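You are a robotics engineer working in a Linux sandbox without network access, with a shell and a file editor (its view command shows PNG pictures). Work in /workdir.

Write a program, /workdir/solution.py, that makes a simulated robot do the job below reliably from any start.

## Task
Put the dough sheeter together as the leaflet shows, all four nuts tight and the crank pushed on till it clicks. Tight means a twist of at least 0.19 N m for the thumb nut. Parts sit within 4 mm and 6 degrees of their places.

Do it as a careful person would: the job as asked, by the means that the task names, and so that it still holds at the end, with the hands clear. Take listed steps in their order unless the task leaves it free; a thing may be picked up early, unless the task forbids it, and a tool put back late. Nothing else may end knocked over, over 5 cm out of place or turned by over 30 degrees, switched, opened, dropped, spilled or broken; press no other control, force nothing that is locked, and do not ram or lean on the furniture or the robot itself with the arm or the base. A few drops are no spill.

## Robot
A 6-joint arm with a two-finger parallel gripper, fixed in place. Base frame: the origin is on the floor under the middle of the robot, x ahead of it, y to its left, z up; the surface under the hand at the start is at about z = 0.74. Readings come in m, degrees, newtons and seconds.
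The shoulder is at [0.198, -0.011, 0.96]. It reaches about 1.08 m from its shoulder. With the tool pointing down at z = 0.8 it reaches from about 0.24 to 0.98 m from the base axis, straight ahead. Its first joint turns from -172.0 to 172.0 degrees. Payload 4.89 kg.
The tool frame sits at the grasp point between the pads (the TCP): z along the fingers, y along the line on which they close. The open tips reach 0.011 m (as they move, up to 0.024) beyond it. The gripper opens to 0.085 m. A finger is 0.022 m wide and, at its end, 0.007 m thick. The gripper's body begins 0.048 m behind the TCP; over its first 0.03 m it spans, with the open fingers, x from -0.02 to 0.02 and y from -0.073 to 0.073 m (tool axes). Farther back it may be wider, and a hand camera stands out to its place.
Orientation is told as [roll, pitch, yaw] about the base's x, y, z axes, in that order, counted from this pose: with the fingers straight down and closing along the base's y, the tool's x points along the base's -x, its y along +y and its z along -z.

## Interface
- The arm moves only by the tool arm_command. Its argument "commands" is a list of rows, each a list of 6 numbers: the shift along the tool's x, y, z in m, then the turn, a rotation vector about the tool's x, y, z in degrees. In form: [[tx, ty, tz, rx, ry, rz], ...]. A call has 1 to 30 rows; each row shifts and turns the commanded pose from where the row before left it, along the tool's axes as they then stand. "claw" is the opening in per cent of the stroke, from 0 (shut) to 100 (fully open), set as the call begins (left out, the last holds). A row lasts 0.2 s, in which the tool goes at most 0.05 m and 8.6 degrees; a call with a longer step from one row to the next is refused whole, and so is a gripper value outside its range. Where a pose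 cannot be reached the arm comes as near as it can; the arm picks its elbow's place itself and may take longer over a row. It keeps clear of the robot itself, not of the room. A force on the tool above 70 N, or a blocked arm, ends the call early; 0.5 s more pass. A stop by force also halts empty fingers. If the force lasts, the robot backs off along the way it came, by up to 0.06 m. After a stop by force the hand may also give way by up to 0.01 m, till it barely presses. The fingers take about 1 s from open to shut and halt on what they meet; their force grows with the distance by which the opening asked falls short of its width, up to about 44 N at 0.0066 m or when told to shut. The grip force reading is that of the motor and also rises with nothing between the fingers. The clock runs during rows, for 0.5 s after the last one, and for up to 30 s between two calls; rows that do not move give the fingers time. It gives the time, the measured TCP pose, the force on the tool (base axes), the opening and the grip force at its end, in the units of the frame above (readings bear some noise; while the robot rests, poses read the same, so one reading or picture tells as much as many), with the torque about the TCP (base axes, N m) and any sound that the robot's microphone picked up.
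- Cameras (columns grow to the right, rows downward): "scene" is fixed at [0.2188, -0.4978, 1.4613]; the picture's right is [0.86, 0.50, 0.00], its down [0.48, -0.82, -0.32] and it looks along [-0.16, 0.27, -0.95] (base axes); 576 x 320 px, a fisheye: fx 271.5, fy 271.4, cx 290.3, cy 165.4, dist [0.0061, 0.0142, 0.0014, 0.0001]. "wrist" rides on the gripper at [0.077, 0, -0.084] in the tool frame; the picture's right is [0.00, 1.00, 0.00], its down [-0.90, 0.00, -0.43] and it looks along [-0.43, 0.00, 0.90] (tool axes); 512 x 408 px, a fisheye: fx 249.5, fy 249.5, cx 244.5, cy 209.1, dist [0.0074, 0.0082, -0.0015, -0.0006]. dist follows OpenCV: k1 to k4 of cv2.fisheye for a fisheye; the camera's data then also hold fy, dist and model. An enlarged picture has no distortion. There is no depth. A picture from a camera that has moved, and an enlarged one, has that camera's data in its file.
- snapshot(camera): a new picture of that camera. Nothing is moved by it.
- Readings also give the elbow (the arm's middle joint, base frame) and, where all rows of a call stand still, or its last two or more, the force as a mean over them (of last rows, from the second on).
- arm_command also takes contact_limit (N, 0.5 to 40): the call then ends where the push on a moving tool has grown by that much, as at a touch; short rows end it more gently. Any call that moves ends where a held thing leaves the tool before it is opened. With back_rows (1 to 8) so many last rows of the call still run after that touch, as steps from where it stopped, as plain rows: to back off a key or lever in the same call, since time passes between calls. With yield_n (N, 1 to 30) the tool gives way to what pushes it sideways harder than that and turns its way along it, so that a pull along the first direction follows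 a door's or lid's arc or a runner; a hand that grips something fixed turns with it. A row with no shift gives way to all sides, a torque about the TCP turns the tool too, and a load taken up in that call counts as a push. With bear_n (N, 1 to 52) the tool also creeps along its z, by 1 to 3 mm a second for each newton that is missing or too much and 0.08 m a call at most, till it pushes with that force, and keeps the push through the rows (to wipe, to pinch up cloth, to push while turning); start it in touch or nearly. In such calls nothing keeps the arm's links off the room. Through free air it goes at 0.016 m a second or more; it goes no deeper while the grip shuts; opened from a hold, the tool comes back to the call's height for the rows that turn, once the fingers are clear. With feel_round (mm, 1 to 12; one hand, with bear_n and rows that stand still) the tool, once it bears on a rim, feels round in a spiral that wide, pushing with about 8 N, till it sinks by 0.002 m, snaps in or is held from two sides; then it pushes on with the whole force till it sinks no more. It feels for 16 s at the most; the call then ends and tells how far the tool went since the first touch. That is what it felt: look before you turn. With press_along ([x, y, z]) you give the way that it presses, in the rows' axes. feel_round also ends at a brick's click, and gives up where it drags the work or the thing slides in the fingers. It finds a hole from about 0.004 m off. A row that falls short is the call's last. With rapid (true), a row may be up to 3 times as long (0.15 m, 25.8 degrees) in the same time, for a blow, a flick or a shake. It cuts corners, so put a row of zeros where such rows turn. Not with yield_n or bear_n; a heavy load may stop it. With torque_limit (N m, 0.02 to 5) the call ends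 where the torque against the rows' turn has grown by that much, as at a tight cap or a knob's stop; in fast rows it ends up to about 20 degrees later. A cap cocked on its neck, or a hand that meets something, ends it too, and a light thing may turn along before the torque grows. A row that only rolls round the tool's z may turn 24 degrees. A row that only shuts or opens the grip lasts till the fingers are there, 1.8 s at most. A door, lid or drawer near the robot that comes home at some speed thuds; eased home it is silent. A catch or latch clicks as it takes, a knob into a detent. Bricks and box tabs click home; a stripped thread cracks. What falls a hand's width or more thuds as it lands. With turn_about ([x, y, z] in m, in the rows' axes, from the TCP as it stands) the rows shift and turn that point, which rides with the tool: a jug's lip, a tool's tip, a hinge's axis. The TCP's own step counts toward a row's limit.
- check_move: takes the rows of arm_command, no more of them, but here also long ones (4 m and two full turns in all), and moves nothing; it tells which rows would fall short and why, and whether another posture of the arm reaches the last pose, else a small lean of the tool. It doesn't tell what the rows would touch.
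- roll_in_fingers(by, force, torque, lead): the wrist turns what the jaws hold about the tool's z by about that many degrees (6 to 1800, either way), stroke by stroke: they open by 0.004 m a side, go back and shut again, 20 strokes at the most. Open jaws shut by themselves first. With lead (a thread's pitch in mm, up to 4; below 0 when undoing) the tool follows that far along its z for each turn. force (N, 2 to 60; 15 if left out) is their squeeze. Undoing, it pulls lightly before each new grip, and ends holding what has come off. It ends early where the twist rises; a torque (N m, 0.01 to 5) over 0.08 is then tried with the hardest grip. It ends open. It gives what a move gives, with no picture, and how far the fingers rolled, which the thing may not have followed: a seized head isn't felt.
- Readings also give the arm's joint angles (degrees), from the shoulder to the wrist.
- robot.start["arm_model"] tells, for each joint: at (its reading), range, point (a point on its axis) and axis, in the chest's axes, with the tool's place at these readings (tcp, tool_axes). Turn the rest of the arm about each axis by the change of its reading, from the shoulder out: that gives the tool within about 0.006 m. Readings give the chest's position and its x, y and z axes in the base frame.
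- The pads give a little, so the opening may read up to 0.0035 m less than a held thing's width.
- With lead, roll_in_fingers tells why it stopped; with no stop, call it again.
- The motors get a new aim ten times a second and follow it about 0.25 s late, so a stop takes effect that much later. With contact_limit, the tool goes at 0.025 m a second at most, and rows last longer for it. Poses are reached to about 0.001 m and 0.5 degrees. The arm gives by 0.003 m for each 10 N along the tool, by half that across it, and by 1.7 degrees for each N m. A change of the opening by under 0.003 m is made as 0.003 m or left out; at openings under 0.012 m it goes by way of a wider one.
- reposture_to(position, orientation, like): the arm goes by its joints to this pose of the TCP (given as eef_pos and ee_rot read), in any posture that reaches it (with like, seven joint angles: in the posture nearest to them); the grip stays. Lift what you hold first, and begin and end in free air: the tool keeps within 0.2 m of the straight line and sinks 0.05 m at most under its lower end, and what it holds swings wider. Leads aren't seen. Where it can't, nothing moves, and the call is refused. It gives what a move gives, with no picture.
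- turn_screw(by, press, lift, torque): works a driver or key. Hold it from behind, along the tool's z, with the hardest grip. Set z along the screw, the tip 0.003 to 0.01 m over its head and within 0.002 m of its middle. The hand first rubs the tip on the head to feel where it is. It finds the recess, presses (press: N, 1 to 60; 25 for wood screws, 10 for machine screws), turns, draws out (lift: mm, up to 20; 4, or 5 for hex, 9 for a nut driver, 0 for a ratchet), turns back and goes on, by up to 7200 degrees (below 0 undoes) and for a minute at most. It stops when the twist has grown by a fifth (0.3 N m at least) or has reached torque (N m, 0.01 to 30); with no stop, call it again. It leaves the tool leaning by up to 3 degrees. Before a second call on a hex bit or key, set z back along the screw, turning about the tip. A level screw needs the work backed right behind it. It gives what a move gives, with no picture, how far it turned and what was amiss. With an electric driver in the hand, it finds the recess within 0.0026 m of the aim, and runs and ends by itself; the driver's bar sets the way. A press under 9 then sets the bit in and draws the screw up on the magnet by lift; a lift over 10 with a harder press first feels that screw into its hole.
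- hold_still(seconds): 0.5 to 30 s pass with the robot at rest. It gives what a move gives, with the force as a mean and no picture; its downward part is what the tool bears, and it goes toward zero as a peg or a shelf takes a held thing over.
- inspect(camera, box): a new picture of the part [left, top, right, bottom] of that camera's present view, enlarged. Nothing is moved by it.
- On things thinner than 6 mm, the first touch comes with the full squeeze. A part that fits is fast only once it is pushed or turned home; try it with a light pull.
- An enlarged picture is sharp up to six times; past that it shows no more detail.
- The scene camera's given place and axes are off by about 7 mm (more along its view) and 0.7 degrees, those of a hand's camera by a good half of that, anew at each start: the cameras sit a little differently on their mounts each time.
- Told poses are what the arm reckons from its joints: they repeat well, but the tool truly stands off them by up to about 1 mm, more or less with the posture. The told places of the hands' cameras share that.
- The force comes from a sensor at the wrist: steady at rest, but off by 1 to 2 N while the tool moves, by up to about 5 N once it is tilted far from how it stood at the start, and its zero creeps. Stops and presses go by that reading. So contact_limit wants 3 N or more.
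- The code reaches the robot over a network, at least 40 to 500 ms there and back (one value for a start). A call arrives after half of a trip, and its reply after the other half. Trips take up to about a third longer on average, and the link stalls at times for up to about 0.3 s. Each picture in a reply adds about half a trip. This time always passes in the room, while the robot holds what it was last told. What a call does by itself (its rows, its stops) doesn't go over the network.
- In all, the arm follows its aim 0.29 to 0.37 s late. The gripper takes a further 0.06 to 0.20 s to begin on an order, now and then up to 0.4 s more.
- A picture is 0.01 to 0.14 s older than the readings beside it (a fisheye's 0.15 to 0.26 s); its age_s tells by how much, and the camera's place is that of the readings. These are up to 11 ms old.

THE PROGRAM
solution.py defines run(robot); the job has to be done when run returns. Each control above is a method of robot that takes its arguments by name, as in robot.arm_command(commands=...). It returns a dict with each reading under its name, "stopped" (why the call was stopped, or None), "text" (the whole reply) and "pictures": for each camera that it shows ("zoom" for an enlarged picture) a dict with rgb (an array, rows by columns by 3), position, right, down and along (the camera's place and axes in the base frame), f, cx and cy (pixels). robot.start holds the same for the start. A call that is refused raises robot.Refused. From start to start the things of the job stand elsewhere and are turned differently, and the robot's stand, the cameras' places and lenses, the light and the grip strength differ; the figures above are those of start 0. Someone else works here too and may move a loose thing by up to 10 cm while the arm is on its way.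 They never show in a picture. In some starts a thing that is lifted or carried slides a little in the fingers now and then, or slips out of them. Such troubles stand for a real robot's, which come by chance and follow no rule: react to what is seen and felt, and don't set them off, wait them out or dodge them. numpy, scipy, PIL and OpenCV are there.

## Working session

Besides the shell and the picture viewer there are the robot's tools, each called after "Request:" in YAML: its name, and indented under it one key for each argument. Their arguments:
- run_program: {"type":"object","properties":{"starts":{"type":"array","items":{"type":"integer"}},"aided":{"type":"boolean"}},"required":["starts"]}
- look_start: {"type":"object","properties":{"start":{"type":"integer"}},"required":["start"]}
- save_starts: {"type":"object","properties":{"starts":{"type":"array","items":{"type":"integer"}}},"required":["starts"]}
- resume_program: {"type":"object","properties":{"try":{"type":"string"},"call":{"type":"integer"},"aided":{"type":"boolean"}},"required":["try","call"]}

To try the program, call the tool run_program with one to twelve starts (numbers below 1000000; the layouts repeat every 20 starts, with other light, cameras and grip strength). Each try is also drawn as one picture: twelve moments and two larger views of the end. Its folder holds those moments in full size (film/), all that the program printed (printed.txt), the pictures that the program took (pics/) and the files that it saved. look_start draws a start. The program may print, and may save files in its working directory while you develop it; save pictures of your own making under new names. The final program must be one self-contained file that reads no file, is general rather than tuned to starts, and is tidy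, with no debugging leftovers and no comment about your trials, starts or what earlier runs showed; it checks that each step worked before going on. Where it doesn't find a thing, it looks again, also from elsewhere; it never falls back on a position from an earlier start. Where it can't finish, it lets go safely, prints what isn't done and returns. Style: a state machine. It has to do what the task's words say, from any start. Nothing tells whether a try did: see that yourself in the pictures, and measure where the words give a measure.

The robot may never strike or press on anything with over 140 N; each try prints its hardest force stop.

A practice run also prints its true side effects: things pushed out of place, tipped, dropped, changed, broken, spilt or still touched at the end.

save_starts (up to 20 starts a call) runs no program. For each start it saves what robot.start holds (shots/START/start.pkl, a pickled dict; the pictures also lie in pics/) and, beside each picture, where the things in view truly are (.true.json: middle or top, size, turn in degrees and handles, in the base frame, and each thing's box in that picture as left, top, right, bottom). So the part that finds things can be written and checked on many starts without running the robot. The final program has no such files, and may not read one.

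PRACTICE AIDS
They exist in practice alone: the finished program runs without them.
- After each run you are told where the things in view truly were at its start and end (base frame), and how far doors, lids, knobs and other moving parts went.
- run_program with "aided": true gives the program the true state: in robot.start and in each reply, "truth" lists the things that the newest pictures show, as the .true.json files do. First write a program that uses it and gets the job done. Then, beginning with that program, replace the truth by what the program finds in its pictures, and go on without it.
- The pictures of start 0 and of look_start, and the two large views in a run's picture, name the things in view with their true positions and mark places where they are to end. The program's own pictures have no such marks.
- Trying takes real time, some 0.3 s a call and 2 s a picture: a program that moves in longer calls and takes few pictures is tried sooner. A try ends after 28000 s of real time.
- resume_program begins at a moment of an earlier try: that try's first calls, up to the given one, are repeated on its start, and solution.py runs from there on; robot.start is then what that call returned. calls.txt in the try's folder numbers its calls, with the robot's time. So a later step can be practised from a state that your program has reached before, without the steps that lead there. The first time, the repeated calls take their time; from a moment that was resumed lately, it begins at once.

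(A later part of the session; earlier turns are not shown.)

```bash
            Step(GREEN_TABLE, (0, PIN_Y, WALL_Z), PIN_Z - WALL_Z, yaw=180, berth=8),
            Step(GUARD, (0, 0, BAR_TOP_Z), NUT_HEIGHT),
            Step(CRANK, (SHOULDER_X, 0, BLUE_AXIS_Z), SHAFT_TIP_X - SHOULDER_X, way=(-1, 0, 0),
                 turns=[np.eye(4), turn("x", 180)])])


# ---------------------------------------------------------------- grips

class Grip:
    """The tool's pose in a part's axes, and the part's width between the fingers."""

    def __init__(self, tool, width):
        self.tool, self.width = tool, width
        self.openings = sorted({min(width + extra * MM, FULL_WIDTH) for extra in (18, 11, 6)}, reverse=True)


def from_above(tips, yaw, width, attitude=np.eye(4)):
    """A grip by where the finger tips are (mm), how the hand is turned and the width (mm)."""
    return Grip(attitude @ raised(tool_pose(np.array(tips) * MM, yaw), tip_depth(width * MM)), width * MM)


class Pinch:
    """Two opposite faces of a part that the fingers can close on, given by the boxes (mm) between them."""

    def __init__(self, axis, *boxes):
        self.axis = np.eye(3)["xyz".index(axis)]
        self.middle = np.vstack(boxes).mean(0) * MM
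        self.width = np.ptp(boxes[0] @ self.axis) * MM
        self.patches = [np.array(list(itertools.product(*np.linspace(b.min(0), b.max(0), 7).T))) * MM for b in boxes]

    def hold(self, tool):
        """The share of the least covered face that lies under the pads."""
        patches = [apply(inverse(tool), patch) - (0, 0, tip_depth(self.width)) for patch in self.patches]
        return min(np.mean((np.abs(p[:, 0]) < 0.0105) & (p[:, 2] < -0.5 * MM) & (p[:, 2] > -0.036)) for p in patches)


def block_pinches(height):
    low, high = height / 2 - 12, height / 2 + 12
    return [Pinch("x", box(-13.7, 13.7, -9.7, 9.7, low, high)),
            Pinch("y", *(box(s * 10.7, s * 13.7, -13.7, 13.7, low, high) for s in SIDES))]


ROLLER_GRIPS = [from_above((-8, 0, -12), yaw, 44) for yaw in (0, 180)]
TABLE_GRIPS = [from_above((s * 56, -13, 8), t * 90, 6) for s in SIDES for t in SIDES]
TURNING_GRIP = from_above((0, 0, 11), 0, 26)
GRIPS = {SHORT_BLOCK: [from_above((0, 0, 11), 90, 28)], TALL_BLOCK: [from_above((0, 0, 28), 90, 28)],
         WHITE_ROLLER: ROLLER_GRIPS, BLUE_ROLLER: ROLLER_GRIPS, BAR: [from_above((0, 0, 2.2), 0, 80)],
         NUT: [from_above((0, 0, 4), 0, 26)], WHITE_TABLE: TABLE_GRIPS, GREEN_TABLE: TABLE_GRIPS,
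         GUARD: [from_above((0, 0, 15), 0, 13)],
         CRANK: [from_above((5, 0, -6), yaw, 22, turn("x", roll)) for yaw in (0, 180) for roll in (0, 180)]}

ROLLER_PINCHES = [Pinch("y", box(x - 10, x + 10, -22, 22, -3, 3)) for x in (-8, -33, 17)]
TABLE_PINCHES = [Pinch("x", box(s * 53, s * 59, y - 11, y + 11, 6, 26)) for s in SIDES for y in (-30, -13, 4)]
PINCHES = {SHORT_BLOCK: block_pinches(SHORT_HEIGHT), TALL_BLOCK: block_pinches(TALL_HEIGHT),
           WHITE_ROLLER: ROLLER_PINCHES, BLUE_ROLLER: ROLLER_PINCHES,
           BAR: [Pinch("y", box(-10, 10, -40, 40, 0, BAR_HEIGHT)), Pinch("x", box(-10, 10, -11, 11, 0, BAR_HEIGHT)),
                 Pinch("z", box(-10, 10, 6, 24, 0, BAR_HEIGHT))],
           NUT: [Pinch("y", box(-4, 4, -13, 13, 5, 16))], WHITE_TABLE: TABLE_PINCHES, GREEN_TABLE: TABLE_PINCHES,
           GUARD: [Pinch("y", box(-11, 11, -6.5, 6.5, 14, 32)), Pinch("y", box(-11, 11, -32, 32, 0, 12))],
           CRANK: [Pinch("y", box(0, 12, -11, 11, -2, 2)), Pinch("z", box(2, 23, -2, 2, -11, 11)),
                   Pinch("y", box(32, 54, 54, 76, -2, 2)), Pinch("z", box(28, 50, 63, 67, -11, 11))]}

UPRIGHT = [np.eye(4)]
ON_SIDE = {axis: [turn(axis, 90 * s) for s in SIDES] for axis in "xy"}
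RESTS = {SHORT_BLOCK: UPRIGHT + ON_SIDE["x"] + ON_SIDE["y"], TALL_BLOCK: UPRIGHT + ON_SIDE["x"] + ON_SIDE["y"],
         NUT: UPRIGHT + ON_SIDE["y"], BAR: UPRIGHT + ON_SIDE["y"], CRANK: UPRIGHT + [turn("x", 180)]}


def backed_off(tool, distance):
    return tool @ shift(z=-distance)


def lowest(shape, place):
    return (shape.corners @ place[2, :3]).min() + place[2, 3]


class Plan:
    """How a part is gripped. It goes to its place with the turn `put_turn`, or else back on the bench at `lay`."""

    def __init__(self, place, grip, opening, put_turn=None, lay=None):
        self.place, self.grip, self.opening, self.put_turn, self.lay = place, grip, opening, put_turn, lay


class Planner:
    """Chooses grips that the arm reaches and that leave the hand room."""

    def __init__(self, bench):
        self.bench, self.links = bench, bench.arm.links
        self.failed = []

    def can_stand(self, tool, width):
        housings = self.links.wrist(tool)[0]
        return (self.links.reaches(tool) and lowest(hand_shape(width), tool) > self.bench.z + 0.8 * MM
                and housings[:, 2].min() > self.bench.z + 0.13
                and np.linalg.norm((housings[0] - self.links.base)[:2]) > 0.25)

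    def room(self, tool, grip, openings, part):
        """The worth of a pose for the hand, mostly its room up to 8 mm, and the opening to come in with."""
        if not self.can_stand(tool, grip.width):
            return -1.0, None
        way = [tool, backed_off(tool, 0.025), backed_off(tool, 0.06), raised(backed_off(tool, 0.06), 0.08)]
        flaw = abs(self.links.solve(tool)[2]) * 0.003 * MM
        flaw += sum(3 * MM for other in self.failed if np.allclose(other, tool, atol=0.1))
        options = []
        for narrowing, opening in enumerate(openings):
            gap = self.bench.clearance(way, opening, part)
            options.append((min(gap, 8 * MM) - narrowing * MM - flaw if gap > 0.3 * MM else -1.0, opening))
            if gap > 8 * MM:
                break
        return max(options)

    def straight(self, part, step):
        """The best plan that takes a part straight to its place, if there is one."""
        best, plan, goal = -0.5, None, self.bench.frame.place @ step.goal
        for grip in GRIPS[step.kind]:
            picks = [(*self.room(place @ grip.tool, grip, grip.openings, part), place)
                     for place in (part.place @ like for like in step.kind.like_turns) if slant(place @ grip.tool) < 35]
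            puts = [(self.room(goal @ like @ grip.tool, grip, grip.openings[-1:], part)[0], like)
                    for like in step.turns if picks and slant(goal @ like @ grip.tool) < 5]
            if puts:
                (pick, opening, place), (put, like) = (max(o, key=lambda option: option[0]) for o in (picks, puts))
                log("  grip", round(pick * 1e3, 1), opening, round(put * 1e3, 1))  # DEV
                if min(pick, put) + 0.2 * max(pick, put) > best:
                    best, plan = min(pick, put) + 0.2 * max(pick, put), Plan(place, grip, opening, put_turn=like)
        return plan

    def slant_grips(self, part):
        """Grips that take a part as it lies and can stand it on the bench again: (worth, its pose, grip, rest)."""
        kind = part.kind
        for like, pinch, rest in itertools.product(kind.like_turns, PINCHES[kind], RESTS.get(kind, UPRIGHT)):
            place, rest = part.place @ like, raised(rest, self.bench.z - lowest(kind.shape, rest))
            if abs(place[2, :3] @ pinch.axis) > 0.6 or abs(rest[2, :3] @ pinch.axis) > 0.01:
                continue
            for lean, side, depth in itertools.product(range(-70, 71, 10), SIDES, (9 * MM, 3 * MM, -2 * MM)):
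                ahead = -Rotation.from_rotvec(lean * pinch.axis, degrees=True).apply(rest[2, :3])
                tool = pose(pinch.middle + ahead * (depth - tip_depth(pinch.width)),
                            np.c_[np.cross(side * pinch.axis, ahead), side * pinch.axis, ahead])
                if slant(place @ tool) > 60:
                    continue
                for floor in (place, rest, place):
                    up = floor[2, :3] - pinch.axis * (floor[2, :3] @ pinch.axis)
                    lack = self.bench.z + 1.5 * MM - lowest(hand_shape(pinch.width), floor @ tool)
                    tool = shift(*up / (up @ up) * max(lack, 0)) @ tool
                if pinch.hold(tool) > 0.25:
                    worth = pinch.hold(tool) - tilt(rest) / 45 - slant(place @ tool) / 80 - abs(lean) / 160
                    yield worth, place, Grip(tool, pinch.width), rest

    def free_pose(self, part, grip, rest):
        """A pose of the hand that stands the part on a free piece of the bench, if there is one."""
        bench, limit = self.bench, np.linalg.norm(self.bench.frame.middle[:2]) + 0.08
        spots = bench.frame.place[:3, 3] + 0.025 * np.array(list(itertools.product(range(-18, 19), range(-18, 19), [0])))
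        room = np.min([thing.kind.shape.distance(apply(inverse(thing.place), spots + (0, 0, 0.01)))
                       for thing in bench.all_but(part)], axis=0)
        spots = [spot for spot in spots[room > part.kind.radius + 0.035] if np.linalg.norm(spot[:2]) < limit
                 and depth_within(bench.outline, spot) > part.kind.radius + 0.04]
        centred = shift(*-apply(rest, part.kind.middle) * (1, 1, 0)) @ rest @ grip.tool
        for spot in sorted(spots, key=lambda spot: np.linalg.norm(spot - part.middle))[:60]:
            tools = [flat_pose(spot[0], spot[1], 0, yaw) @ centred for yaw in range(0, 360, 30)]
            for tool in sorted(tools, key=lambda tool: abs(tool[:2, 2] @ (spot - self.links.base)[:2])):
                if self.can_stand(tool, grip.width) and self.links.reaches(raised(tool, 0.2)) and bench.clearance(
                        [tool, backed_off(tool, 0.04), raised(tool, 0.05), raised(tool, 0.15)],
                        grip.openings[0], part) > 0.01:
                    return tool
        return None

    def by_way_of_bench(self, part):
        """The best plan that stands a part on a free piece of the bench, as near to upright as it can."""
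        searches = 0
        for worth, place, grip, rest in sorted(self.slant_grips(part), key=lambda option: -option[0])[:250]:
            tool = place @ grip.tool
            if any(np.allclose(other, tool, atol=0.1) for other in self.failed):
                continue
            room, opening = self.room(tool, grip, grip.openings, part)
            if room > -0.5 and gap_between(hand_shape(opening), tool, part.kind.shape, place) > 0.5 * MM:
                lay, searches = self.free_pose(part, grip, rest), searches + 1
                log("  turnover", round(worth, 2), "room", round(room * 1e3, 1), "slant", round(slant(tool)), lay is not None and round(slant(lay)), "rest", round(tilt(rest)), "w", grip.width)  # DEV
                if lay is not None:
                    return Plan(place, grip, opening, lay=lay)
                if searches > 5:
                    break
        return None
E
cat > src/80_job.py <<'E'


# ---------------------------------------------------------------- the job

HOVER = 0.015
MOST_SETBACKS, MOST_STATES = 8, 90


class Job:
    """A state machine: each state is a method that returns the next state."""

    def __init__(self, robot):
        self.arm = Arm(robot)
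        self.bench = Bench(self.arm)
        self.planner = Planner(self.bench)
        self.todo = list(STEPS)
        self.part = self.plan = self.held = self.taken_at = None
        self.fastened = False
        self.setbacks = self.misses = self.states = 0

    @property
    def step(self):
        return self.todo[0]

    def run(self, state=None):
        state = state or self.get_bearings
        while state and self.setbacks <= MOST_SETBACKS and self.states <= MOST_STATES:
            log("==", state.__name__, self.step.kind.name if self.todo else "", f"call {_N['call'] - 1}")  # DEV
            dev_state(self, state)  # DEV
            self.states += 1
            try:
                state = state()
            except (Trouble, self.arm.robot.Refused) as trouble:
                print(f"Setback: {trouble}")
                log("  TROUBLE", trouble)  # DEV
                self.setbacks += 1
                state = self.recover
        if state:
            self.give_up()

    # -------- ways

    def way_up(self, tool):
        """Poses from this one up to the height at which the hand and its load pass over the sheeter."""
        links, top = self.arm.links, max(thing.corners[:, 2].max() for thing in self.bench.sheeter)
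        bottom = lowest(hand_shape(0.02), tool)
        if self.held is not None:
            bottom = min(bottom, lowest(self.part.kind.shape, tool @ self.held))
        height = top + 0.03 - bottom
        if height < 0.005:
            return []
        high = links.drawn_in(raised(tool, height))
        if height < 0.07 or np.allclose(high[:2, 3], tool[:2, 3]):
            return [high]
        return [links.drawn_in(raised(tool, 0.06), 0.002), high]

    def rise(self):
        way = self.way_up(self.arm.aim)
        if way:
            self.arm.move(*way, step=0.025)

    def travel_over(self, goal, **options):
        """Go up, across and to a stand over the goal."""
        over = (self.way_up(goal) or [goal])[-1]
        self.arm.move(*self.way_up(self.arm.aim), over, step=0.045 if self.held is None else 0.035, **options)

    def come_down(self, goal):
        """Come down from over the goal, the last part of the way ready to stop at a touch."""
        way = self.way_up(goal)[-2::-1]
        if way:
            self.arm.move(*way)
        self.arm.move(goal, step=0.005, contact_limit=8)

    def pick_pose(self, gap=None):
        """The pose of the grip, or the one before it at which the finger tips are this far from the part."""
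        grip = self.plan.grip
        tool = self.part.place @ grip.tool
        if gap is None:
            return tool
        nearest = apply(inverse(tool), self.part.corners)[:, 2].min()
        return backed_off(tool, tip_depth(grip.width) - nearest + gap)

    def put_pose(self, short, berth=0.0):
        return self.bench.frame.place @ self.step.short_of(short, berth) @ self.plan.put_turn @ inverse(self.held)

    # -------- the part in the hand

    def holding(self):
        return 0.65 * self.plan.grip.width < self.arm.width < self.plan.grip.width + 3 * MM

    def load(self):
        return Thing(self.part.kind, self.arm.tool @ self.held)

    def left_to_go(self):
        return self.step.left_to_go(inverse(self.bench.frame.place) @ self.load().place)

    def see_held(self, also=()):
        """See how the part sits in the fingers; gives the picture, or None if the part is not made out."""
        self.arm.rest()
        if not self.holding():
            raise Trouble(f"the {self.part.kind.name} slipped out")
        view = self.arm.zoom(np.vstack([self.load().corners, *also]), 25)
        held, score = fit_held(view, self.part.kind, self.held, self.plan.grip.width)
        if score < DOUBTFUL:
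            return None
        self.held = held
        return view

    def let_go(self):
        """Open the fingers a little; the part counts as lying where it then is."""
        self.part.place = self.load().place
        self.bench.loose.append(self.part)
        self.held = None
        self.arm.set_width(self.plan.grip.openings[-1] + MM)

    # -------- states: finding

    def get_bearings(self):
        bench = self.bench
        if not bench.find_frame():
            raise Trouble("the frame was not found")
        views = bench.survey()
        if not bench.calibrate(views):
            raise Trouble("the frame was not made out")
        bench.take_stock(views)
        return self.choose_part

    def choose_part(self):
        """Take the nearest part for the step; of blocks that seem to be the other kind, the least sure one."""
        bench, kind = self.bench, self.step.kind
        goal = bench.frame.place @ self.step.goal
        parts = [thing for thing in bench.loose if thing.kind in alike(kind)]
        if not parts:
            self.part = Thing(kind, goal, 0.0)
            bench.loose.append(self.part)
            return self.look_around
        self.part = min(parts, key=lambda thing: (thing.kind is not kind and thing.score,
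                                                  np.linalg.norm(thing.middle - goal[:3, 3])))
        return self.plan_grip

    def look_around(self):
        """Look for the part around the place where it was, then all over the bench."""
        bench, part = self.bench, self.part
        self.rise()
        self.arm.set_width(FULL_WIDTH)
        if not (bench.find_again(part, bench.views_round(part.middle), part.middle, 0.25)
                or bench.find_again(part, bench.survey(), bench.frame.middle, 0.6)):
            raise Trouble(f"the {part.kind.name} was not found")
        if part.kind is not self.step.kind:
            return self.choose_part
        place = inverse(bench.frame.place) @ part.place
        if part.kind is NUT and self.step.is_met_by(place, THREAD_LENGTH) and not self.fastened:
            self.travel_over(self.turning_pose(0.03), claw=claw_for(TURNING_GRIP.openings[1]))
            return self.tighten
        return self.complete if self.step.is_met_by(place) else self.plan_grip

    def find_sheeter(self):
        self.rise()
        if not self.bench.find_sheeter():
            raise Trouble("the frame was not found again")
        return self.carry

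    # -------- states: taking

    def plan_grip(self):
        self.plan = self.planner.straight(self.part, self.step) or self.planner.by_way_of_bench(self.part)
        if self.plan is None:
            raise Trouble(f"there is no room to grip the {self.part.kind.name}")
        self.part.place = self.plan.place
        return self.approach

    def approach(self):
        """See the part from above and again from close by."""
        arm, part = self.arm, self.part
        for close in (False, True):
            hover = self.pick_pose(max(0.025, self.bench.z + 0.06 - part.corners[:, 2].max()))
            if close:
                arm.move(*self.way_up(hover)[-2::-1], hover)
            else:
                self.travel_over(hover, claw=claw_for(self.plan.opening))
            if close or slant(hover) < 12:
                arm.rest()
                before = part.place
                if not self.bench.track(part, arm.zoom(part.corners, 15)):
                    return self.look_around
                if part.kind is not self.step.kind:
                    return self.choose_part
                if np.linalg.norm((part.place - before)[:3, 3]) > 0.008 or np.abs(part.place - before).max() > 0.25:
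                    return self.plan_grip
        return self.pick

    def pick(self):
        arm = self.arm
        self.taken_at = self.pick_pose()
        self.planner.failed.append(self.taken_at)
        arm.move(self.pick_pose(0.004), self.taken_at, step=0.005, contact_limit=6)
        arm.set_width(0, rows=5)
        log("  gripped", arm.width, fmt6(inverse(self.taken_at) @ arm.tool))  # DEV
        if not self.holding():
            arm.set_width(self.plan.opening)
            raise Trouble(f"the {self.part.kind.name} was not gripped")
        self.planner.failed.pop()
        self.held = inverse(self.plan.grip.tool)
        self.bench.loose.remove(self.part)
        arm.move(raised(arm.aim, 0.02), step=0.008)
        return self.carry if self.plan.lay is None else self.set_down

    def set_down(self):
        """Put the part on the bench, where the plan has it or else where it came from."""
        arm, lay = self.arm, self.taken_at if self.plan.lay is None else self.plan.lay
        self.travel_over(raised(lay, 0.03))
        self.come_down(raised(lay, 0.03))
        if self.plan.lay is not None and self.see_held():
            lay = lay @ inverse(self.plan.grip.tool) @ inverse(self.held)
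        arm.try_move(raised(lay, 0.008), raised(lay, -0.003), step=0.003, contact_limit=4)
        self.let_go()
        arm.move(backed_off(arm.aim, 0.035), step=0.01)
        return self.look_again

    def look_again(self):
        self.rise()
        self.arm.set_width(FULL_WIDTH)
        return self.plan_grip if self.bench.examine(self.part, self.part.middle, [self.part]) else self.look_around

    # -------- states: fitting

    def carry(self):
        hover = self.put_pose(self.step.entry + HOVER, self.step.berth)
        self.travel_over(hover)
        self.come_down(hover)
        return self.align

    def align(self):
        """See the part in the fingers and the frame in the same pictures, and bring the one over the other."""
        arm, bench, step = self.arm, self.bench, self.step
        close = self.see_held([apply(bench.frame.place @ step.short_of(step.entry - 0.015), step.kind.shape.corners)])
        if close is None:
            return self.set_down
        if not bench.track_frame([arm.snapshot(), close], [self.load()]):
            return self.find_sheeter
        seat = self.put_pose(0.0)
        if slant(seat) > 20 or not arm.links.reaches(seat) or bench.clearance([seat], arm.width) < -MM:
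            return self.set_down
        arm.move_exactly(self.put_pose(step.entry + 0.003))
        return self.insert

    def insert(self):
        """Slide the part in, giving way sideways, till it meets its seat."""
        arm, step = self.arm, self.step
        slack = {NUT: THREAD_LENGTH, CRANK: 0.006}.get(step.kind, 0.0)
        arm.try_move(self.put_pose(slack - 0.004), step=0.003, contact_limit=8 if slack else 12, yield_n=2)
        self.fastened = "snap" in arm.text
        log("  at", fmt6(inverse(self.bench.frame.place @ step.goal @ self.plan.put_turn) @ self.load().place), arm.force)  # DEV
        if self.left_to_go() > slack + 0.0025 or not self.holding():
            self.see_held()
        if self.left_to_go() > slack + 0.003:
            return self.back_out
        if step.kind is CRANK:
            return self.push_home
        self.let_go()
        return self.tighten if step.kind is NUT else self.check_part

    def back_out(self):
        """The part did not go in: look again, and after that look for the frame anew or take a new grip."""
        way = self.bench.frame.place[:3, :3] @ self.step.way
        self.arm.move(shift(*-way * max(self.step.entry + HOVER - self.left_to_go(), 0.005)) @ self.arm.aim, step=0.008)
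        self.misses += 1
        if self.misses % 4 < 2:
            return self.align if self.misses % 4 else self.set_down
        self.arm.move(self.put_pose(self.step.entry + HOVER, self.step.berth))
        return self.find_sheeter if self.misses % 4 == 2 else self.set_down

    def push_home(self):
        """Push the crank harder and harder till it clicks."""
        arm = self.arm
        for beyond in (0.003, 0.007, 0.011, 0.015, 0.019):
            if not self.fastened:
                arm.try_move(self.put_pose(-beyond), step=0.0015, contact_limit=40)
                self.fastened = "snap" in arm.text
                log("  push", round(self.left_to_go() * 1e3, 1), arm.force, self.fastened)  # DEV
        arm.try_move(arm.tool, step=0.003)
        if not self.fastened:
            return self.back_out
        self.let_go()
        return self.check_part

    def turning_pose(self, height):
        """Where the hand turns the step's nut when that is so high on its stud; its jaws lie across the bar."""
        goal = self.bench.frame.place @ self.step.short_of(height)
        tools = [goal @ turn("z", yaw) @ TURNING_GRIP.tool for yaw in (90, -90)]
        return min(tools, key=lambda tool: abs(self.arm.links.solve(tool)[2]))

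    def tighten(self):
        """See how high the nut stands on its stud and turn it down, till it is tight on the bar."""
        arm, bench = self.arm, self.bench
        nuts = [Thing(NUT, bench.frame.place @ self.step.short_of(height * MM)) for height in (0, 2, 4, 6, 8)]
        arm.rest()
        view = arm.zoom(nuts[2].corners, 30)
        nut = best_of(nut.fitted([view], (0.4 * MM, 0.4 * MM, 2 * MM, 0, 0, 0), (2 * MM, MM, 0.6 * MM), bench.sheeter)
                      for nut in nuts)
        height = self.step.left_to_go(inverse(bench.frame.place) @ nut.place)
        log("  nut", round(nut.score, 2), round(height * 1e3, 1), self.fastened)  # DEV
        if nut.score < LIKELY:
            return self.look_around
        if self.fastened and height < 2 * MM:
            return self.check_part
        arm.move_exactly(self.turning_pose(height))
        self.fastened = arm.roll(1080, THREAD_PITCH, NUT_TORQUE)
        return self.tighten

    # -------- states: checking

    def seen_in_place(self, step, view):
        """The step's part as the picture shows it in its place, or None. The crank may have swung round."""
        bench, goal = self.bench, self.bench.frame.place @ step.goal
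        others = [thing for thing in bench.sheeter if np.linalg.norm((thing.place - goal)[:3, 3]) > 0.005
                  or thing.kind is not step.kind]
        rolls = range(0, 360, 10) if step.kind is CRANK else (0,)
        part = best_of(Thing(step.kind, goal @ turn("x", roll)).fitted(
            [view], (MM, MM, MM, 1, 1, 1), (3 * MM, 1.5 * MM, MM), others) for roll in rolls)
        log("  placed", step.kind.name, round(part.score, 2), fmt6(inverse(goal) @ part.place))  # DEV
        return part if part.score > DOUBTFUL and step.is_met_by(inverse(bench.frame.place) @ part.place) else None

    def check_part(self):
        self.rise()
        self.arm.rest(2.0 if self.step.kind is CRANK else 0.5)
        part = self.seen_in_place(self.step, self.arm.zoom(self.part.corners, 30))
        if part is None:
            return self.look_around
        self.part.become(part)
        return self.complete

    def complete(self):
        bench, step = self.bench, self.todo.pop(0)
        bench.loose.remove(self.part)
        bench.fitted.append((step.kind, inverse(bench.frame.place) @ self.part.place if step.kind is CRANK
                             else step.goal))
        self.part, self.fastened, self.planner.failed = None, False, []
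        self.setbacks = self.misses = self.states = 0
        return self.choose_part if self.todo else self.finish

    def finish(self):
        """Take the hand well clear."""
        self.bench.go_and_rest(self.bench.poses_round(self.bench.frame.middle, 0.3)[1])
        print("The dough sheeter is put together.")

    # -------- states: after a setback

    def recover(self):
        arm = self.arm
        arm.rest()
        arm.aim = arm.tool
        if self.bench.outline is None:
            return self.get_bearings
        if not self.todo:
            return self.finish
        if self.held is not None and self.holding():
            self.rise()
            return self.find_sheeter if self.plan.lay is None and self.setbacks % 2 else self.set_down
        if self.held is not None:
            self.let_go()
        elif self.way_up(arm.aim):
            arm.move(backed_off(arm.aim, 0.03), step=0.01)
        return self.look_around if self.part else self.choose_part

    def give_up(self):
        """Put down what is held, take the hand clear and tell what is left."""
        try:
            if self.held is not None and self.holding():
                self.set_down()
            if self.bench.frame:
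                self.rise()
        except (Trouble, self.arm.robot.Refused) as trouble:
            print(f"Setback: {trouble}")
        print("Not done: " + ", ".join(step.kind.name for step in self.todo))
E
cat > src/90_run.py <<'E'


def run(robot):
    Job(robot).run()
E
python3 - <<'E'
s=open('/workdir/dev/devlog.py').read()
s=s.replace('''            if isinstance(o, Grip):
                for k, gs in GRIPS.items():
                    if o in gs: return ("grip", (k.name, gs.index(o)))
''','').replace('if k not in ("arm", "bench") and not callable(v)}','if k not in ("arm", "bench", "planner") and not callable(v)}').replace('job.bench = Bench(job.arm)\n    job.arm.links = Links.__new__(Links);','job.bench = Bench(job.arm)\n    job.arm.links = Links.__new__(Links); job.planner = Planner(job.bench);')
s=s.replace('''if _N["call"] > 1100 or _N["pic"] > 260 or time.time() - _T0 > 3000''','''if _N["call"] > 1300 or _N["pic"] > 300 or time.time() - _T0 > 4200''')
open('/workdir/dev/devlog.py','w').write(s)
E
cat > dev/x1.py <<'E'
def run(robot):
    job=Job(robot); job.todo=[STEPS[i] for i in (0,1,2,3,4,5,6,7,8,12,13,14,15)]
    job.run()
E
python3 build.py dev/x1.py; python3 -c "
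import time; t=time.time(); exec(open('/workdir/solution.py').read()); print(time.time()-t)"; rm -f log.txt; python3 -m pyflakes solution.py 2>&1 | head
```

```text
1897 lines
0.7008399963378906
python3.13: No module named pyflakes
```

```bash
cd /workdir && ls && wc -l src/*.py dev/*.py && cat src/10_geometry.py src/20_parts.py
```

```text
build.py
dev
lg.sh
old
pics
res.py
runs
shots
solution.py
src
start0
sv
   178 src/10_geometry.py
   152 src/20_parts.py
   200 src/30_vision.py
   342 src/40_finder.py
   173 src/50_arm.py
   192 src/60_bench.py
   221 src/70_steps.py
   375 src/80_job.py
     4 src/90_run.py
    18 dev/_r.py
    57 dev/base.py
    55 dev/devlog.py
    60 dev/lib.py
    25 dev/m_frame.py
    53 dev/m_parts.py
     9 dev/mont.py
     4 dev/r0.py
    17 dev/r1.py
     6 dev/show.py
     4 dev/t1.py
    23 dev/t2.py
    24 dev/t3.py
    21 dev/t4.py
    16 dev/truth.py
     3 dev/x1.py
    18 dev/x2.py
    29 dev/x3.py
  2279 total
"""Puts the dough sheeter together.

The hand's camera finds the parts by their colours and places them exactly by fitting their edges. Each part is
seen again before it is gripped, in the fingers and in its place. A part that was moved or has fallen is looked
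for, and stood up again if it lies on its side.
"""
import functools
import itertools
import math

import cv2
import numpy as np
from scipy import ndimage
from scipy.spatial import ConvexHull
from scipy.spatial.transform import Rotation

MM = 0.001


# ---------------------------------------------------------------- poses (4 x 4 matrices)

def pose(t=(0, 0, 0), rot=None):
    m = np.eye(4)
    m[:3, 3] = t
    if rot is not None:
        m[:3, :3] = rot
    return m


def shift(x=0.0, y=0.0, z=0.0):
    return pose((x, y, z))


def turn(axis, degrees):
    return pose(rot=Rotation.from_euler(axis, degrees, degrees=True).as_matrix())


def twist(v):
    """Pose from a shift in m and a rotation vector in degrees."""
    return pose(v[:3], Rotation.from_rotvec(v[3:6], degrees=True).as_matrix())


def untwist(m):
    return np.r_[m[:3, 3], Rotation.from_matrix(m[:3, :3]).as_rotvec(degrees=True)]


def inverse(m):
    return pose(-m[:3, :3].T @ m[:3, 3], m[:3, :3].T)


def apply(m, points):
    return np.asarray(points, float) @ m[:3, :3].T + m[:3, 3]


def heading(m):
    return math.degrees(math.atan2(m[1, 0], m[0, 0]))


def bearing(point):
    return math.degrees(math.atan2(point[1], point[0]))


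def wrap(degrees, period=360.0):
    return (degrees + period / 2) % period - period / 2


def angle_between(a, b):
    return math.degrees(math.atan2(np.linalg.norm(np.cross(a, b)), np.dot(a, b)))


def tilt(m):
    return angle_between(m[:3, 2], (0, 0, 1))


def flat_pose(x, y, z, yaw):
    return shift(x, y, z) @ turn("z", yaw)


# ---------------------------------------------------------------- shapes made of convex solids

def box(x0, x1, y0, y1, z0, z1):
    return np.array([(x, y, z) for x in (x0, x1) for y in (y0, y1) for z in (z0, z1)], float)


def prism_x(outline, x0, x1):
    return np.array([(x, y, z) for x in (x0, x1) for y, z in outline], float)


def circle(radius, x, y, z, sides=24):
    a = (np.arange(sides) + 0.5) * 2 * np.pi / sides
    return np.c_[x + radius * np.cos(a), y + radius * np.sin(a), np.full(sides, z)]


def lathe_z(profile, x=0.0, y=0.0, sides=24):
    return np.vstack([circle(r, x, y, z, sides) for z, r in profile])


def lathe_x(profile, y=0.0, z=0.0, sides=24):
    return lathe_z(profile, y, z, sides)[:, [2, 0, 1]]


class Shape:
    """A rigid thing: convex solids and hole rims (corner points in mm), with points along its edges."""

    def __init__(self, solids, rims=(), spacing=2.0):
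        self.corners = np.vstack(list(solids) + list(rims)) * MM
        self.solids = [s * MM for s in solids]
        self.planes, self.bounds = [], []
        edges, first = [], 0
        for solid in self.solids:
            hull = ConvexHull(solid)
            self.planes.append(np.unique(hull.equations.round(7), axis=0))
            middle = (solid.min(0) + solid.max(0)) / 2
            self.bounds.append((middle, np.linalg.norm(solid - middle, axis=1).max()))
            for i, (triangle, others) in enumerate(zip(hull.simplices, hull.neighbors)):
                for k, j in enumerate(others):
                    n1, n2 = hull.equations[i, :3], hull.equations[j, :3]
                    if j > i and n1 @ n2 < 0.9999:
                        a, b = np.delete(triangle, k) + first
                        edges.append((a, b, n1, n2, n1 @ n2 < 0.85))
            first += len(solid)
        up = np.array([0.0, 0.0, 1.0])
        for rim in rims:
            edges += [(first + i, first + (i + 1) % len(rim), up, up, True) for i in range(len(rim))]
            first += len(rim)
        self._sample(edges, spacing * MM)

    def _sample(self, edges, spacing):
        a, b, n1, n2, sharp = (np.array(column) for column in zip(*edges))
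        lengths = np.linalg.norm(self.corners[b] - self.corners[a], axis=1)
        counts = np.maximum(1, np.round(lengths / spacing)).astype(int)
        edge = np.repeat(np.arange(len(a)), counts)
        part = np.concatenate([(np.arange(n) + 0.5) / n for n in counts])
        a, b, n1, n2, sharp = a[edge], b[edge], n1[edge], n2[edge], sharp[edge]
        along = self.corners[b] - self.corners[a]
        points = self.corners[a] + along * part[:, None]
        on_face1, on_face2, outside = (self.contains(points + 0.3 * MM * d) for d in (n1 - n2, n2 - n1, n1 + n2))
        is_rim = (n1 * n2).sum(1) > 0.9999
        keep = is_rim | (~outside & ~(sharp & (on_face1 | on_face2))) | (sharp & outside & (on_face1 != on_face2))
        self.ends = np.c_[a, b, part][keep]
        self.points, self.n1, self.n2, self.sharp = points[keep], n1[keep], n2[keep], sharp[keep]
        self.tangents = (along / lengths[edge, None])[keep]
        self.weights = (lengths / counts / spacing)[edge][keep]

    def distance(self, points):
        """A lower bound of the distance from the shape; below zero inside it."""
        return np.min([(points @ p[:, :3].T + p[:, 3]).max(1) for p in self.planes], axis=0)

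    def contains(self, points):
        return self.distance(points) < -0.02 * MM

    def hides(self, points, eye):
        """Which points have some of the shape between them and the eye."""
        rays = eye - points
        lengths = np.linalg.norm(rays, axis=1)
        rays = rays / lengths[:, None]
        hidden = np.zeros(len(points), bool)
        for planes, (middle, radius) in zip(self.planes, self.bounds):
            near = np.flatnonzero(~hidden & (np.linalg.norm(np.cross(middle - points, rays), axis=1) < radius))
            if not len(near):
                continue
            height = points[near] @ planes[:, :3].T + planes[:, 3] + 0.06 * MM
            slope = rays[near] @ planes[:, :3].T
            slope[np.abs(slope) < 1e-9] = 1e-9
            crossing = -height / slope
            enter = np.maximum(np.where(slope < 0, crossing, -np.inf).max(1), 0)
            leave = np.minimum(np.where(slope > 0, crossing, np.inf).min(1), lengths[near])
            hidden[near] = leave > enter
        return hidden

    def edges_seen_from(self, eye):
        """Indices of the edge points that show from the eye, and whether each lies on an outline."""
        rays = eye - self.points
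        front1, front2 = (rays * self.n1).sum(1) > 0, (rays * self.n2).sum(1) > 0
        outline = front1 != front2
        index = np.flatnonzero(outline | (self.sharp & front1))
        index = index[~self.hides(self.points[index], eye)]
        return index, outline[index]


# ---------------------------------------------------------------- the things of the job (mm)
#
# In the frame's axes x runs along the rollers toward the crank, y away from the red front panel, z up.
# Every part has the same axes as the frame once it is in its place.

BENCH_Z = 0.74
WALL_X, STUD_Y, PIN_Y = 78.0, 29.0, 64.0
SLOT_Z, WALL_Z, PIN_Z, TOWER_Z, BAR_TOP_Z, STUD_Z = 45.0, 77.8, 90.0, 116.4, 128.8, 142.0
SHORT_HEIGHT, TALL_HEIGHT, BAR_HEIGHT, NUT_HEIGHT = 24.0, 47.0, 11.2, 18.0
WHITE_AXIS_Z, BLUE_AXIS_Z = 62.0, 109.0
SHOULDER_X, SHAFT_TIP_X = 100.0, 114.0
SIDES = (-1, 1)


class Kind:
    """A sort of thing: its coloured solids and the height of its origin as it lies ready.

    It looks the same after a turn by `period` about its z, and after any turn about the axis `spin`.
    """

    def __init__(self, name, painted, rims=(), spacing=2.0, period=360.0, spin=None, rest=0.0):
        self.name, self.period, self.spin, self.rest = name, period, spin, rest * MM
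        self.colours = [colour for colour, _ in painted]
        self.shape = Shape([solid for _, solid in painted], rims, spacing)
        self.like_turns = [turn("z", yaw) for yaw in np.arange(0, 360, period)]
        low, high = self.shape.corners.min(0), self.shape.corners.max(0)
        self.middle, self.radius = (low + high) / 2, np.linalg.norm(high - low) / 2

    def solids_of(self, colours):
        return [solid for colour, solid in zip(self.colours, self.shape.solids) if colour in colours]

    def levelled(self, place):
        """The same pose, with a round thing turned about its axis so that its y is level and its z not down."""
        if self.spin == "x":
            return place @ turn("x", -math.degrees(math.atan2(place[2, 1], place[2, 2])))
        if self.spin == "z":
            return place @ turn("z", math.degrees(math.atan2(place[2, 1], place[2, 0])))
        return place


def paint(colour, *solids):
    return [(colour, solid) for solid in solids]


def frame_kind():
    parts = paint("white", box(-100, 100, -93.4, 93.4, 3, 13)) + paint("red", box(-68, 68, -86, -82, 13, 48.6))
    for s in SIDES:
        x0, x1 = s * 68, s * 88
        parts += paint("white", box(x0, x1, -88, 88, 13, SLOT_Z))
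        for t in SIDES:
            tower = [(t * 10.5, SLOT_Z), (t * 40, SLOT_Z), (t * 40, TOWER_Z), (t * 12.5, TOWER_Z),
                     (t * 10.5, TOWER_Z - 2)]
            parts += paint("white", box(x0, x1, t * 40, t * 88, SLOT_Z, WALL_Z), prism_x(tower, x0, x1))
            parts += paint(None, lathe_z([(TOWER_Z, 3), (STUD_Z - 1, 3), (STUD_Z, 2.2)], s * WALL_X, t * STUD_Y, 16),
                           lathe_z([(WALL_Z, 3.4), (PIN_Z - 2, 3.4), (PIN_Z, 2.2)], s * WALL_X, t * PIN_Y, 16))
    return Kind("frame", parts)


def block_kind(name, height):
    floor = height - 12.4
    solids = [box(-13.7, 13.7, -9.7, 9.7, 0, floor)]
    for t in SIDES:
        cheek = [(t * 5.3, floor), (t * 9.7, floor), (t * 9.7, height), (t * 7.1, height), (t * 5.3, height - 1.8)]
        solids.append(prism_x(cheek, -13.7, 13.7))
        solids += [box(s * 10.7, s * 13.7, t * 9.7, t * 13.7, 0, height) for s in SIDES]
    return Kind(name, paint("brass", *solids), spacing=1.0, period=180.0)


def roller_kind(colour, with_tip):
    parts = paint(colour, lathe_x([(-63, 20.5), (-61.5, 22), (61.5, 22), (63, 20.5)], sides=32))
    parts += paint("black", lathe_x([(-106, 24), (-95, 24)])) + paint(None, lathe_x([(-95, 5), (99.5, 5)], sides=16))
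    if with_tip:
        parts += paint(None, lathe_x([(99.5, 4), (SHAFT_TIP_X - 1.5, 4), (SHAFT_TIP_X, 2.8)], sides=16))
    return Kind(colour + " roller", parts, spin="x", rest=31.0)


def rack_kind():
    solids = [box(-73, 73, -12, 12, 0, 4.7)]
    for s in SIDES:
        solids += [box(s * 73, s * 83, -70, 70, 0, 25), box(s * 73, s * 83, -33.5, 33.5, 25, 33)]
        solids += [box(s * 73, s * 83, t * 50.5, t * 70, 25, 33) for t in SIDES]
    return Kind("roller rest", paint("green", *solids), spacing=3.0, period=180.0)


def bar_kind():
    parts = paint("black", box(-10, 10, -40, 40, 0, BAR_HEIGHT))
    parts += paint(None, lathe_z([(BAR_HEIGHT, 3), (20.7, 3), (22.7, 2)], sides=16))
    return Kind("clamp bar", parts, [circle(4.6, 0, t * STUD_Y, BAR_HEIGHT, 16) for t in SIDES], 1.5, 180.0)


def nut_kind():
    parts = paint("red", lathe_z([(5, 13.1), (NUT_HEIGHT - 1.8, 13.1), (NUT_HEIGHT, 11.3)]))
    parts += paint("brass", lathe_z([(0, 7), (5, 7)]))
    return Kind("thumb nut", parts, [circle(r, 0, 0, NUT_HEIGHT, 16) for r in (3.3, 4.4)], 1.0, 22.5, "z")


def table_kind(colour):
    solids = [box(-88, 88, -46, 22, 0, 4), box(-60, 60, 22, 38, 0, 4)]
    solids += [box(s * 53, s * 59, -46, 20, 4, 26) for s in SIDES]
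    return Kind(colour + " dough table", paint(colour, *solids), [circle(4, s * WALL_X, 0, 4, 16) for s in SIDES])


def guard_kind():
    solids = [box(-60, 60, -32, 32, 8, 12), box(-27, 27, -6.5, 6.5, 12, 32)]
    for s in SIDES:
        solids += [box(-60, 60, s * 29, s * 32, 0, 8), box(s * 60, s * 68, -10, 10, 8, 12),
                   box(s * 68, s * 88, -10, 10, 0, 12)]
    return Kind("finger guard", paint("yellow", *solids), [circle(4.3, s * WALL_X, 0, 12, 16) for s in SIDES],
                period=180.0)


def crank_kind():
    parts = paint("steel", lathe_x([(0, 10), (1, 11), (24, 11), (25, 10)]), box(17.3, 23.2, 0, 72, -6.8, 6.8))
    parts += paint("black", lathe_x([(23.2, 7.8), (27, 11), (68.2, 11), (72, 7.8)], 65, 0))
    return Kind("crank", parts, spacing=1.5, rest=11.0)


FRAME, RACK, BAR, NUT, GUARD, CRANK = frame_kind(), rack_kind(), bar_kind(), nut_kind(), guard_kind(), crank_kind()
SHORT_BLOCK, TALL_BLOCK = block_kind("short block", SHORT_HEIGHT), block_kind("tall block", TALL_HEIGHT)
WHITE_ROLLER, BLUE_ROLLER = roller_kind("white", False), roller_kind("blue", True)
WHITE_TABLE, GREEN_TABLE = table_kind("white"), table_kind("green")
LEAFLET = Kind("leaflet", paint("white", prism_x([(0, 0), (151, 264), (152, 263), (1, 0)], -212, 212)), spacing=6.0)


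# ---------------------------------------------------------------- the hand (tool axes)

def tip_depth(width):
    """How far the finger tips reach beyond the TCP at this opening (m)."""
    return math.sqrt(0.0575 ** 2 - (width / 2 - 0.0057) ** 2) - 0.033


@functools.lru_cache(maxsize=None)
def _hand_shape(width_mm, with_wrist):
    half, tip = width_mm / 2, tip_depth(width_mm * MM) / MM
    solids = [lathe_z([(-64, 32), (-80, 42), (-90, 42)], sides=12)]
    for s in SIDES:
        knuckle = [(half + 1.5, tip - 40), (half + 13.5, tip - 40), (19, -80), (7, -80)]
        linkage = [(half + 8, tip - 26), (half + 31, tip - 48), (70, -72), (66, -94), (30, -94)]
        solids += [box(-11, 11, s * half, s * (half + 7.5), tip - 38, tip),
                   prism_x([(s * y, z) for y, z in knuckle], -19.5, 19.5),
                   prism_x([(s * y, z) for y, z in linkage], -13.5, 13.5)]
    if with_wrist:
        solids += [lathe_z([(-90, 42), (-170, 44), (-300, 62)], sides=12), box(64, 101, -16, 16, -112, -78),
                   box(30, 70, -6, 6, -112, -98)]
    return Shape(solids, spacing=3.0)


def hand_shape(width, with_wrist=True):
    """The gripper at this opening; with the wrist comes the camera's housing, too."""
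    return _hand_shape(round(width / MM), with_wrist)
```

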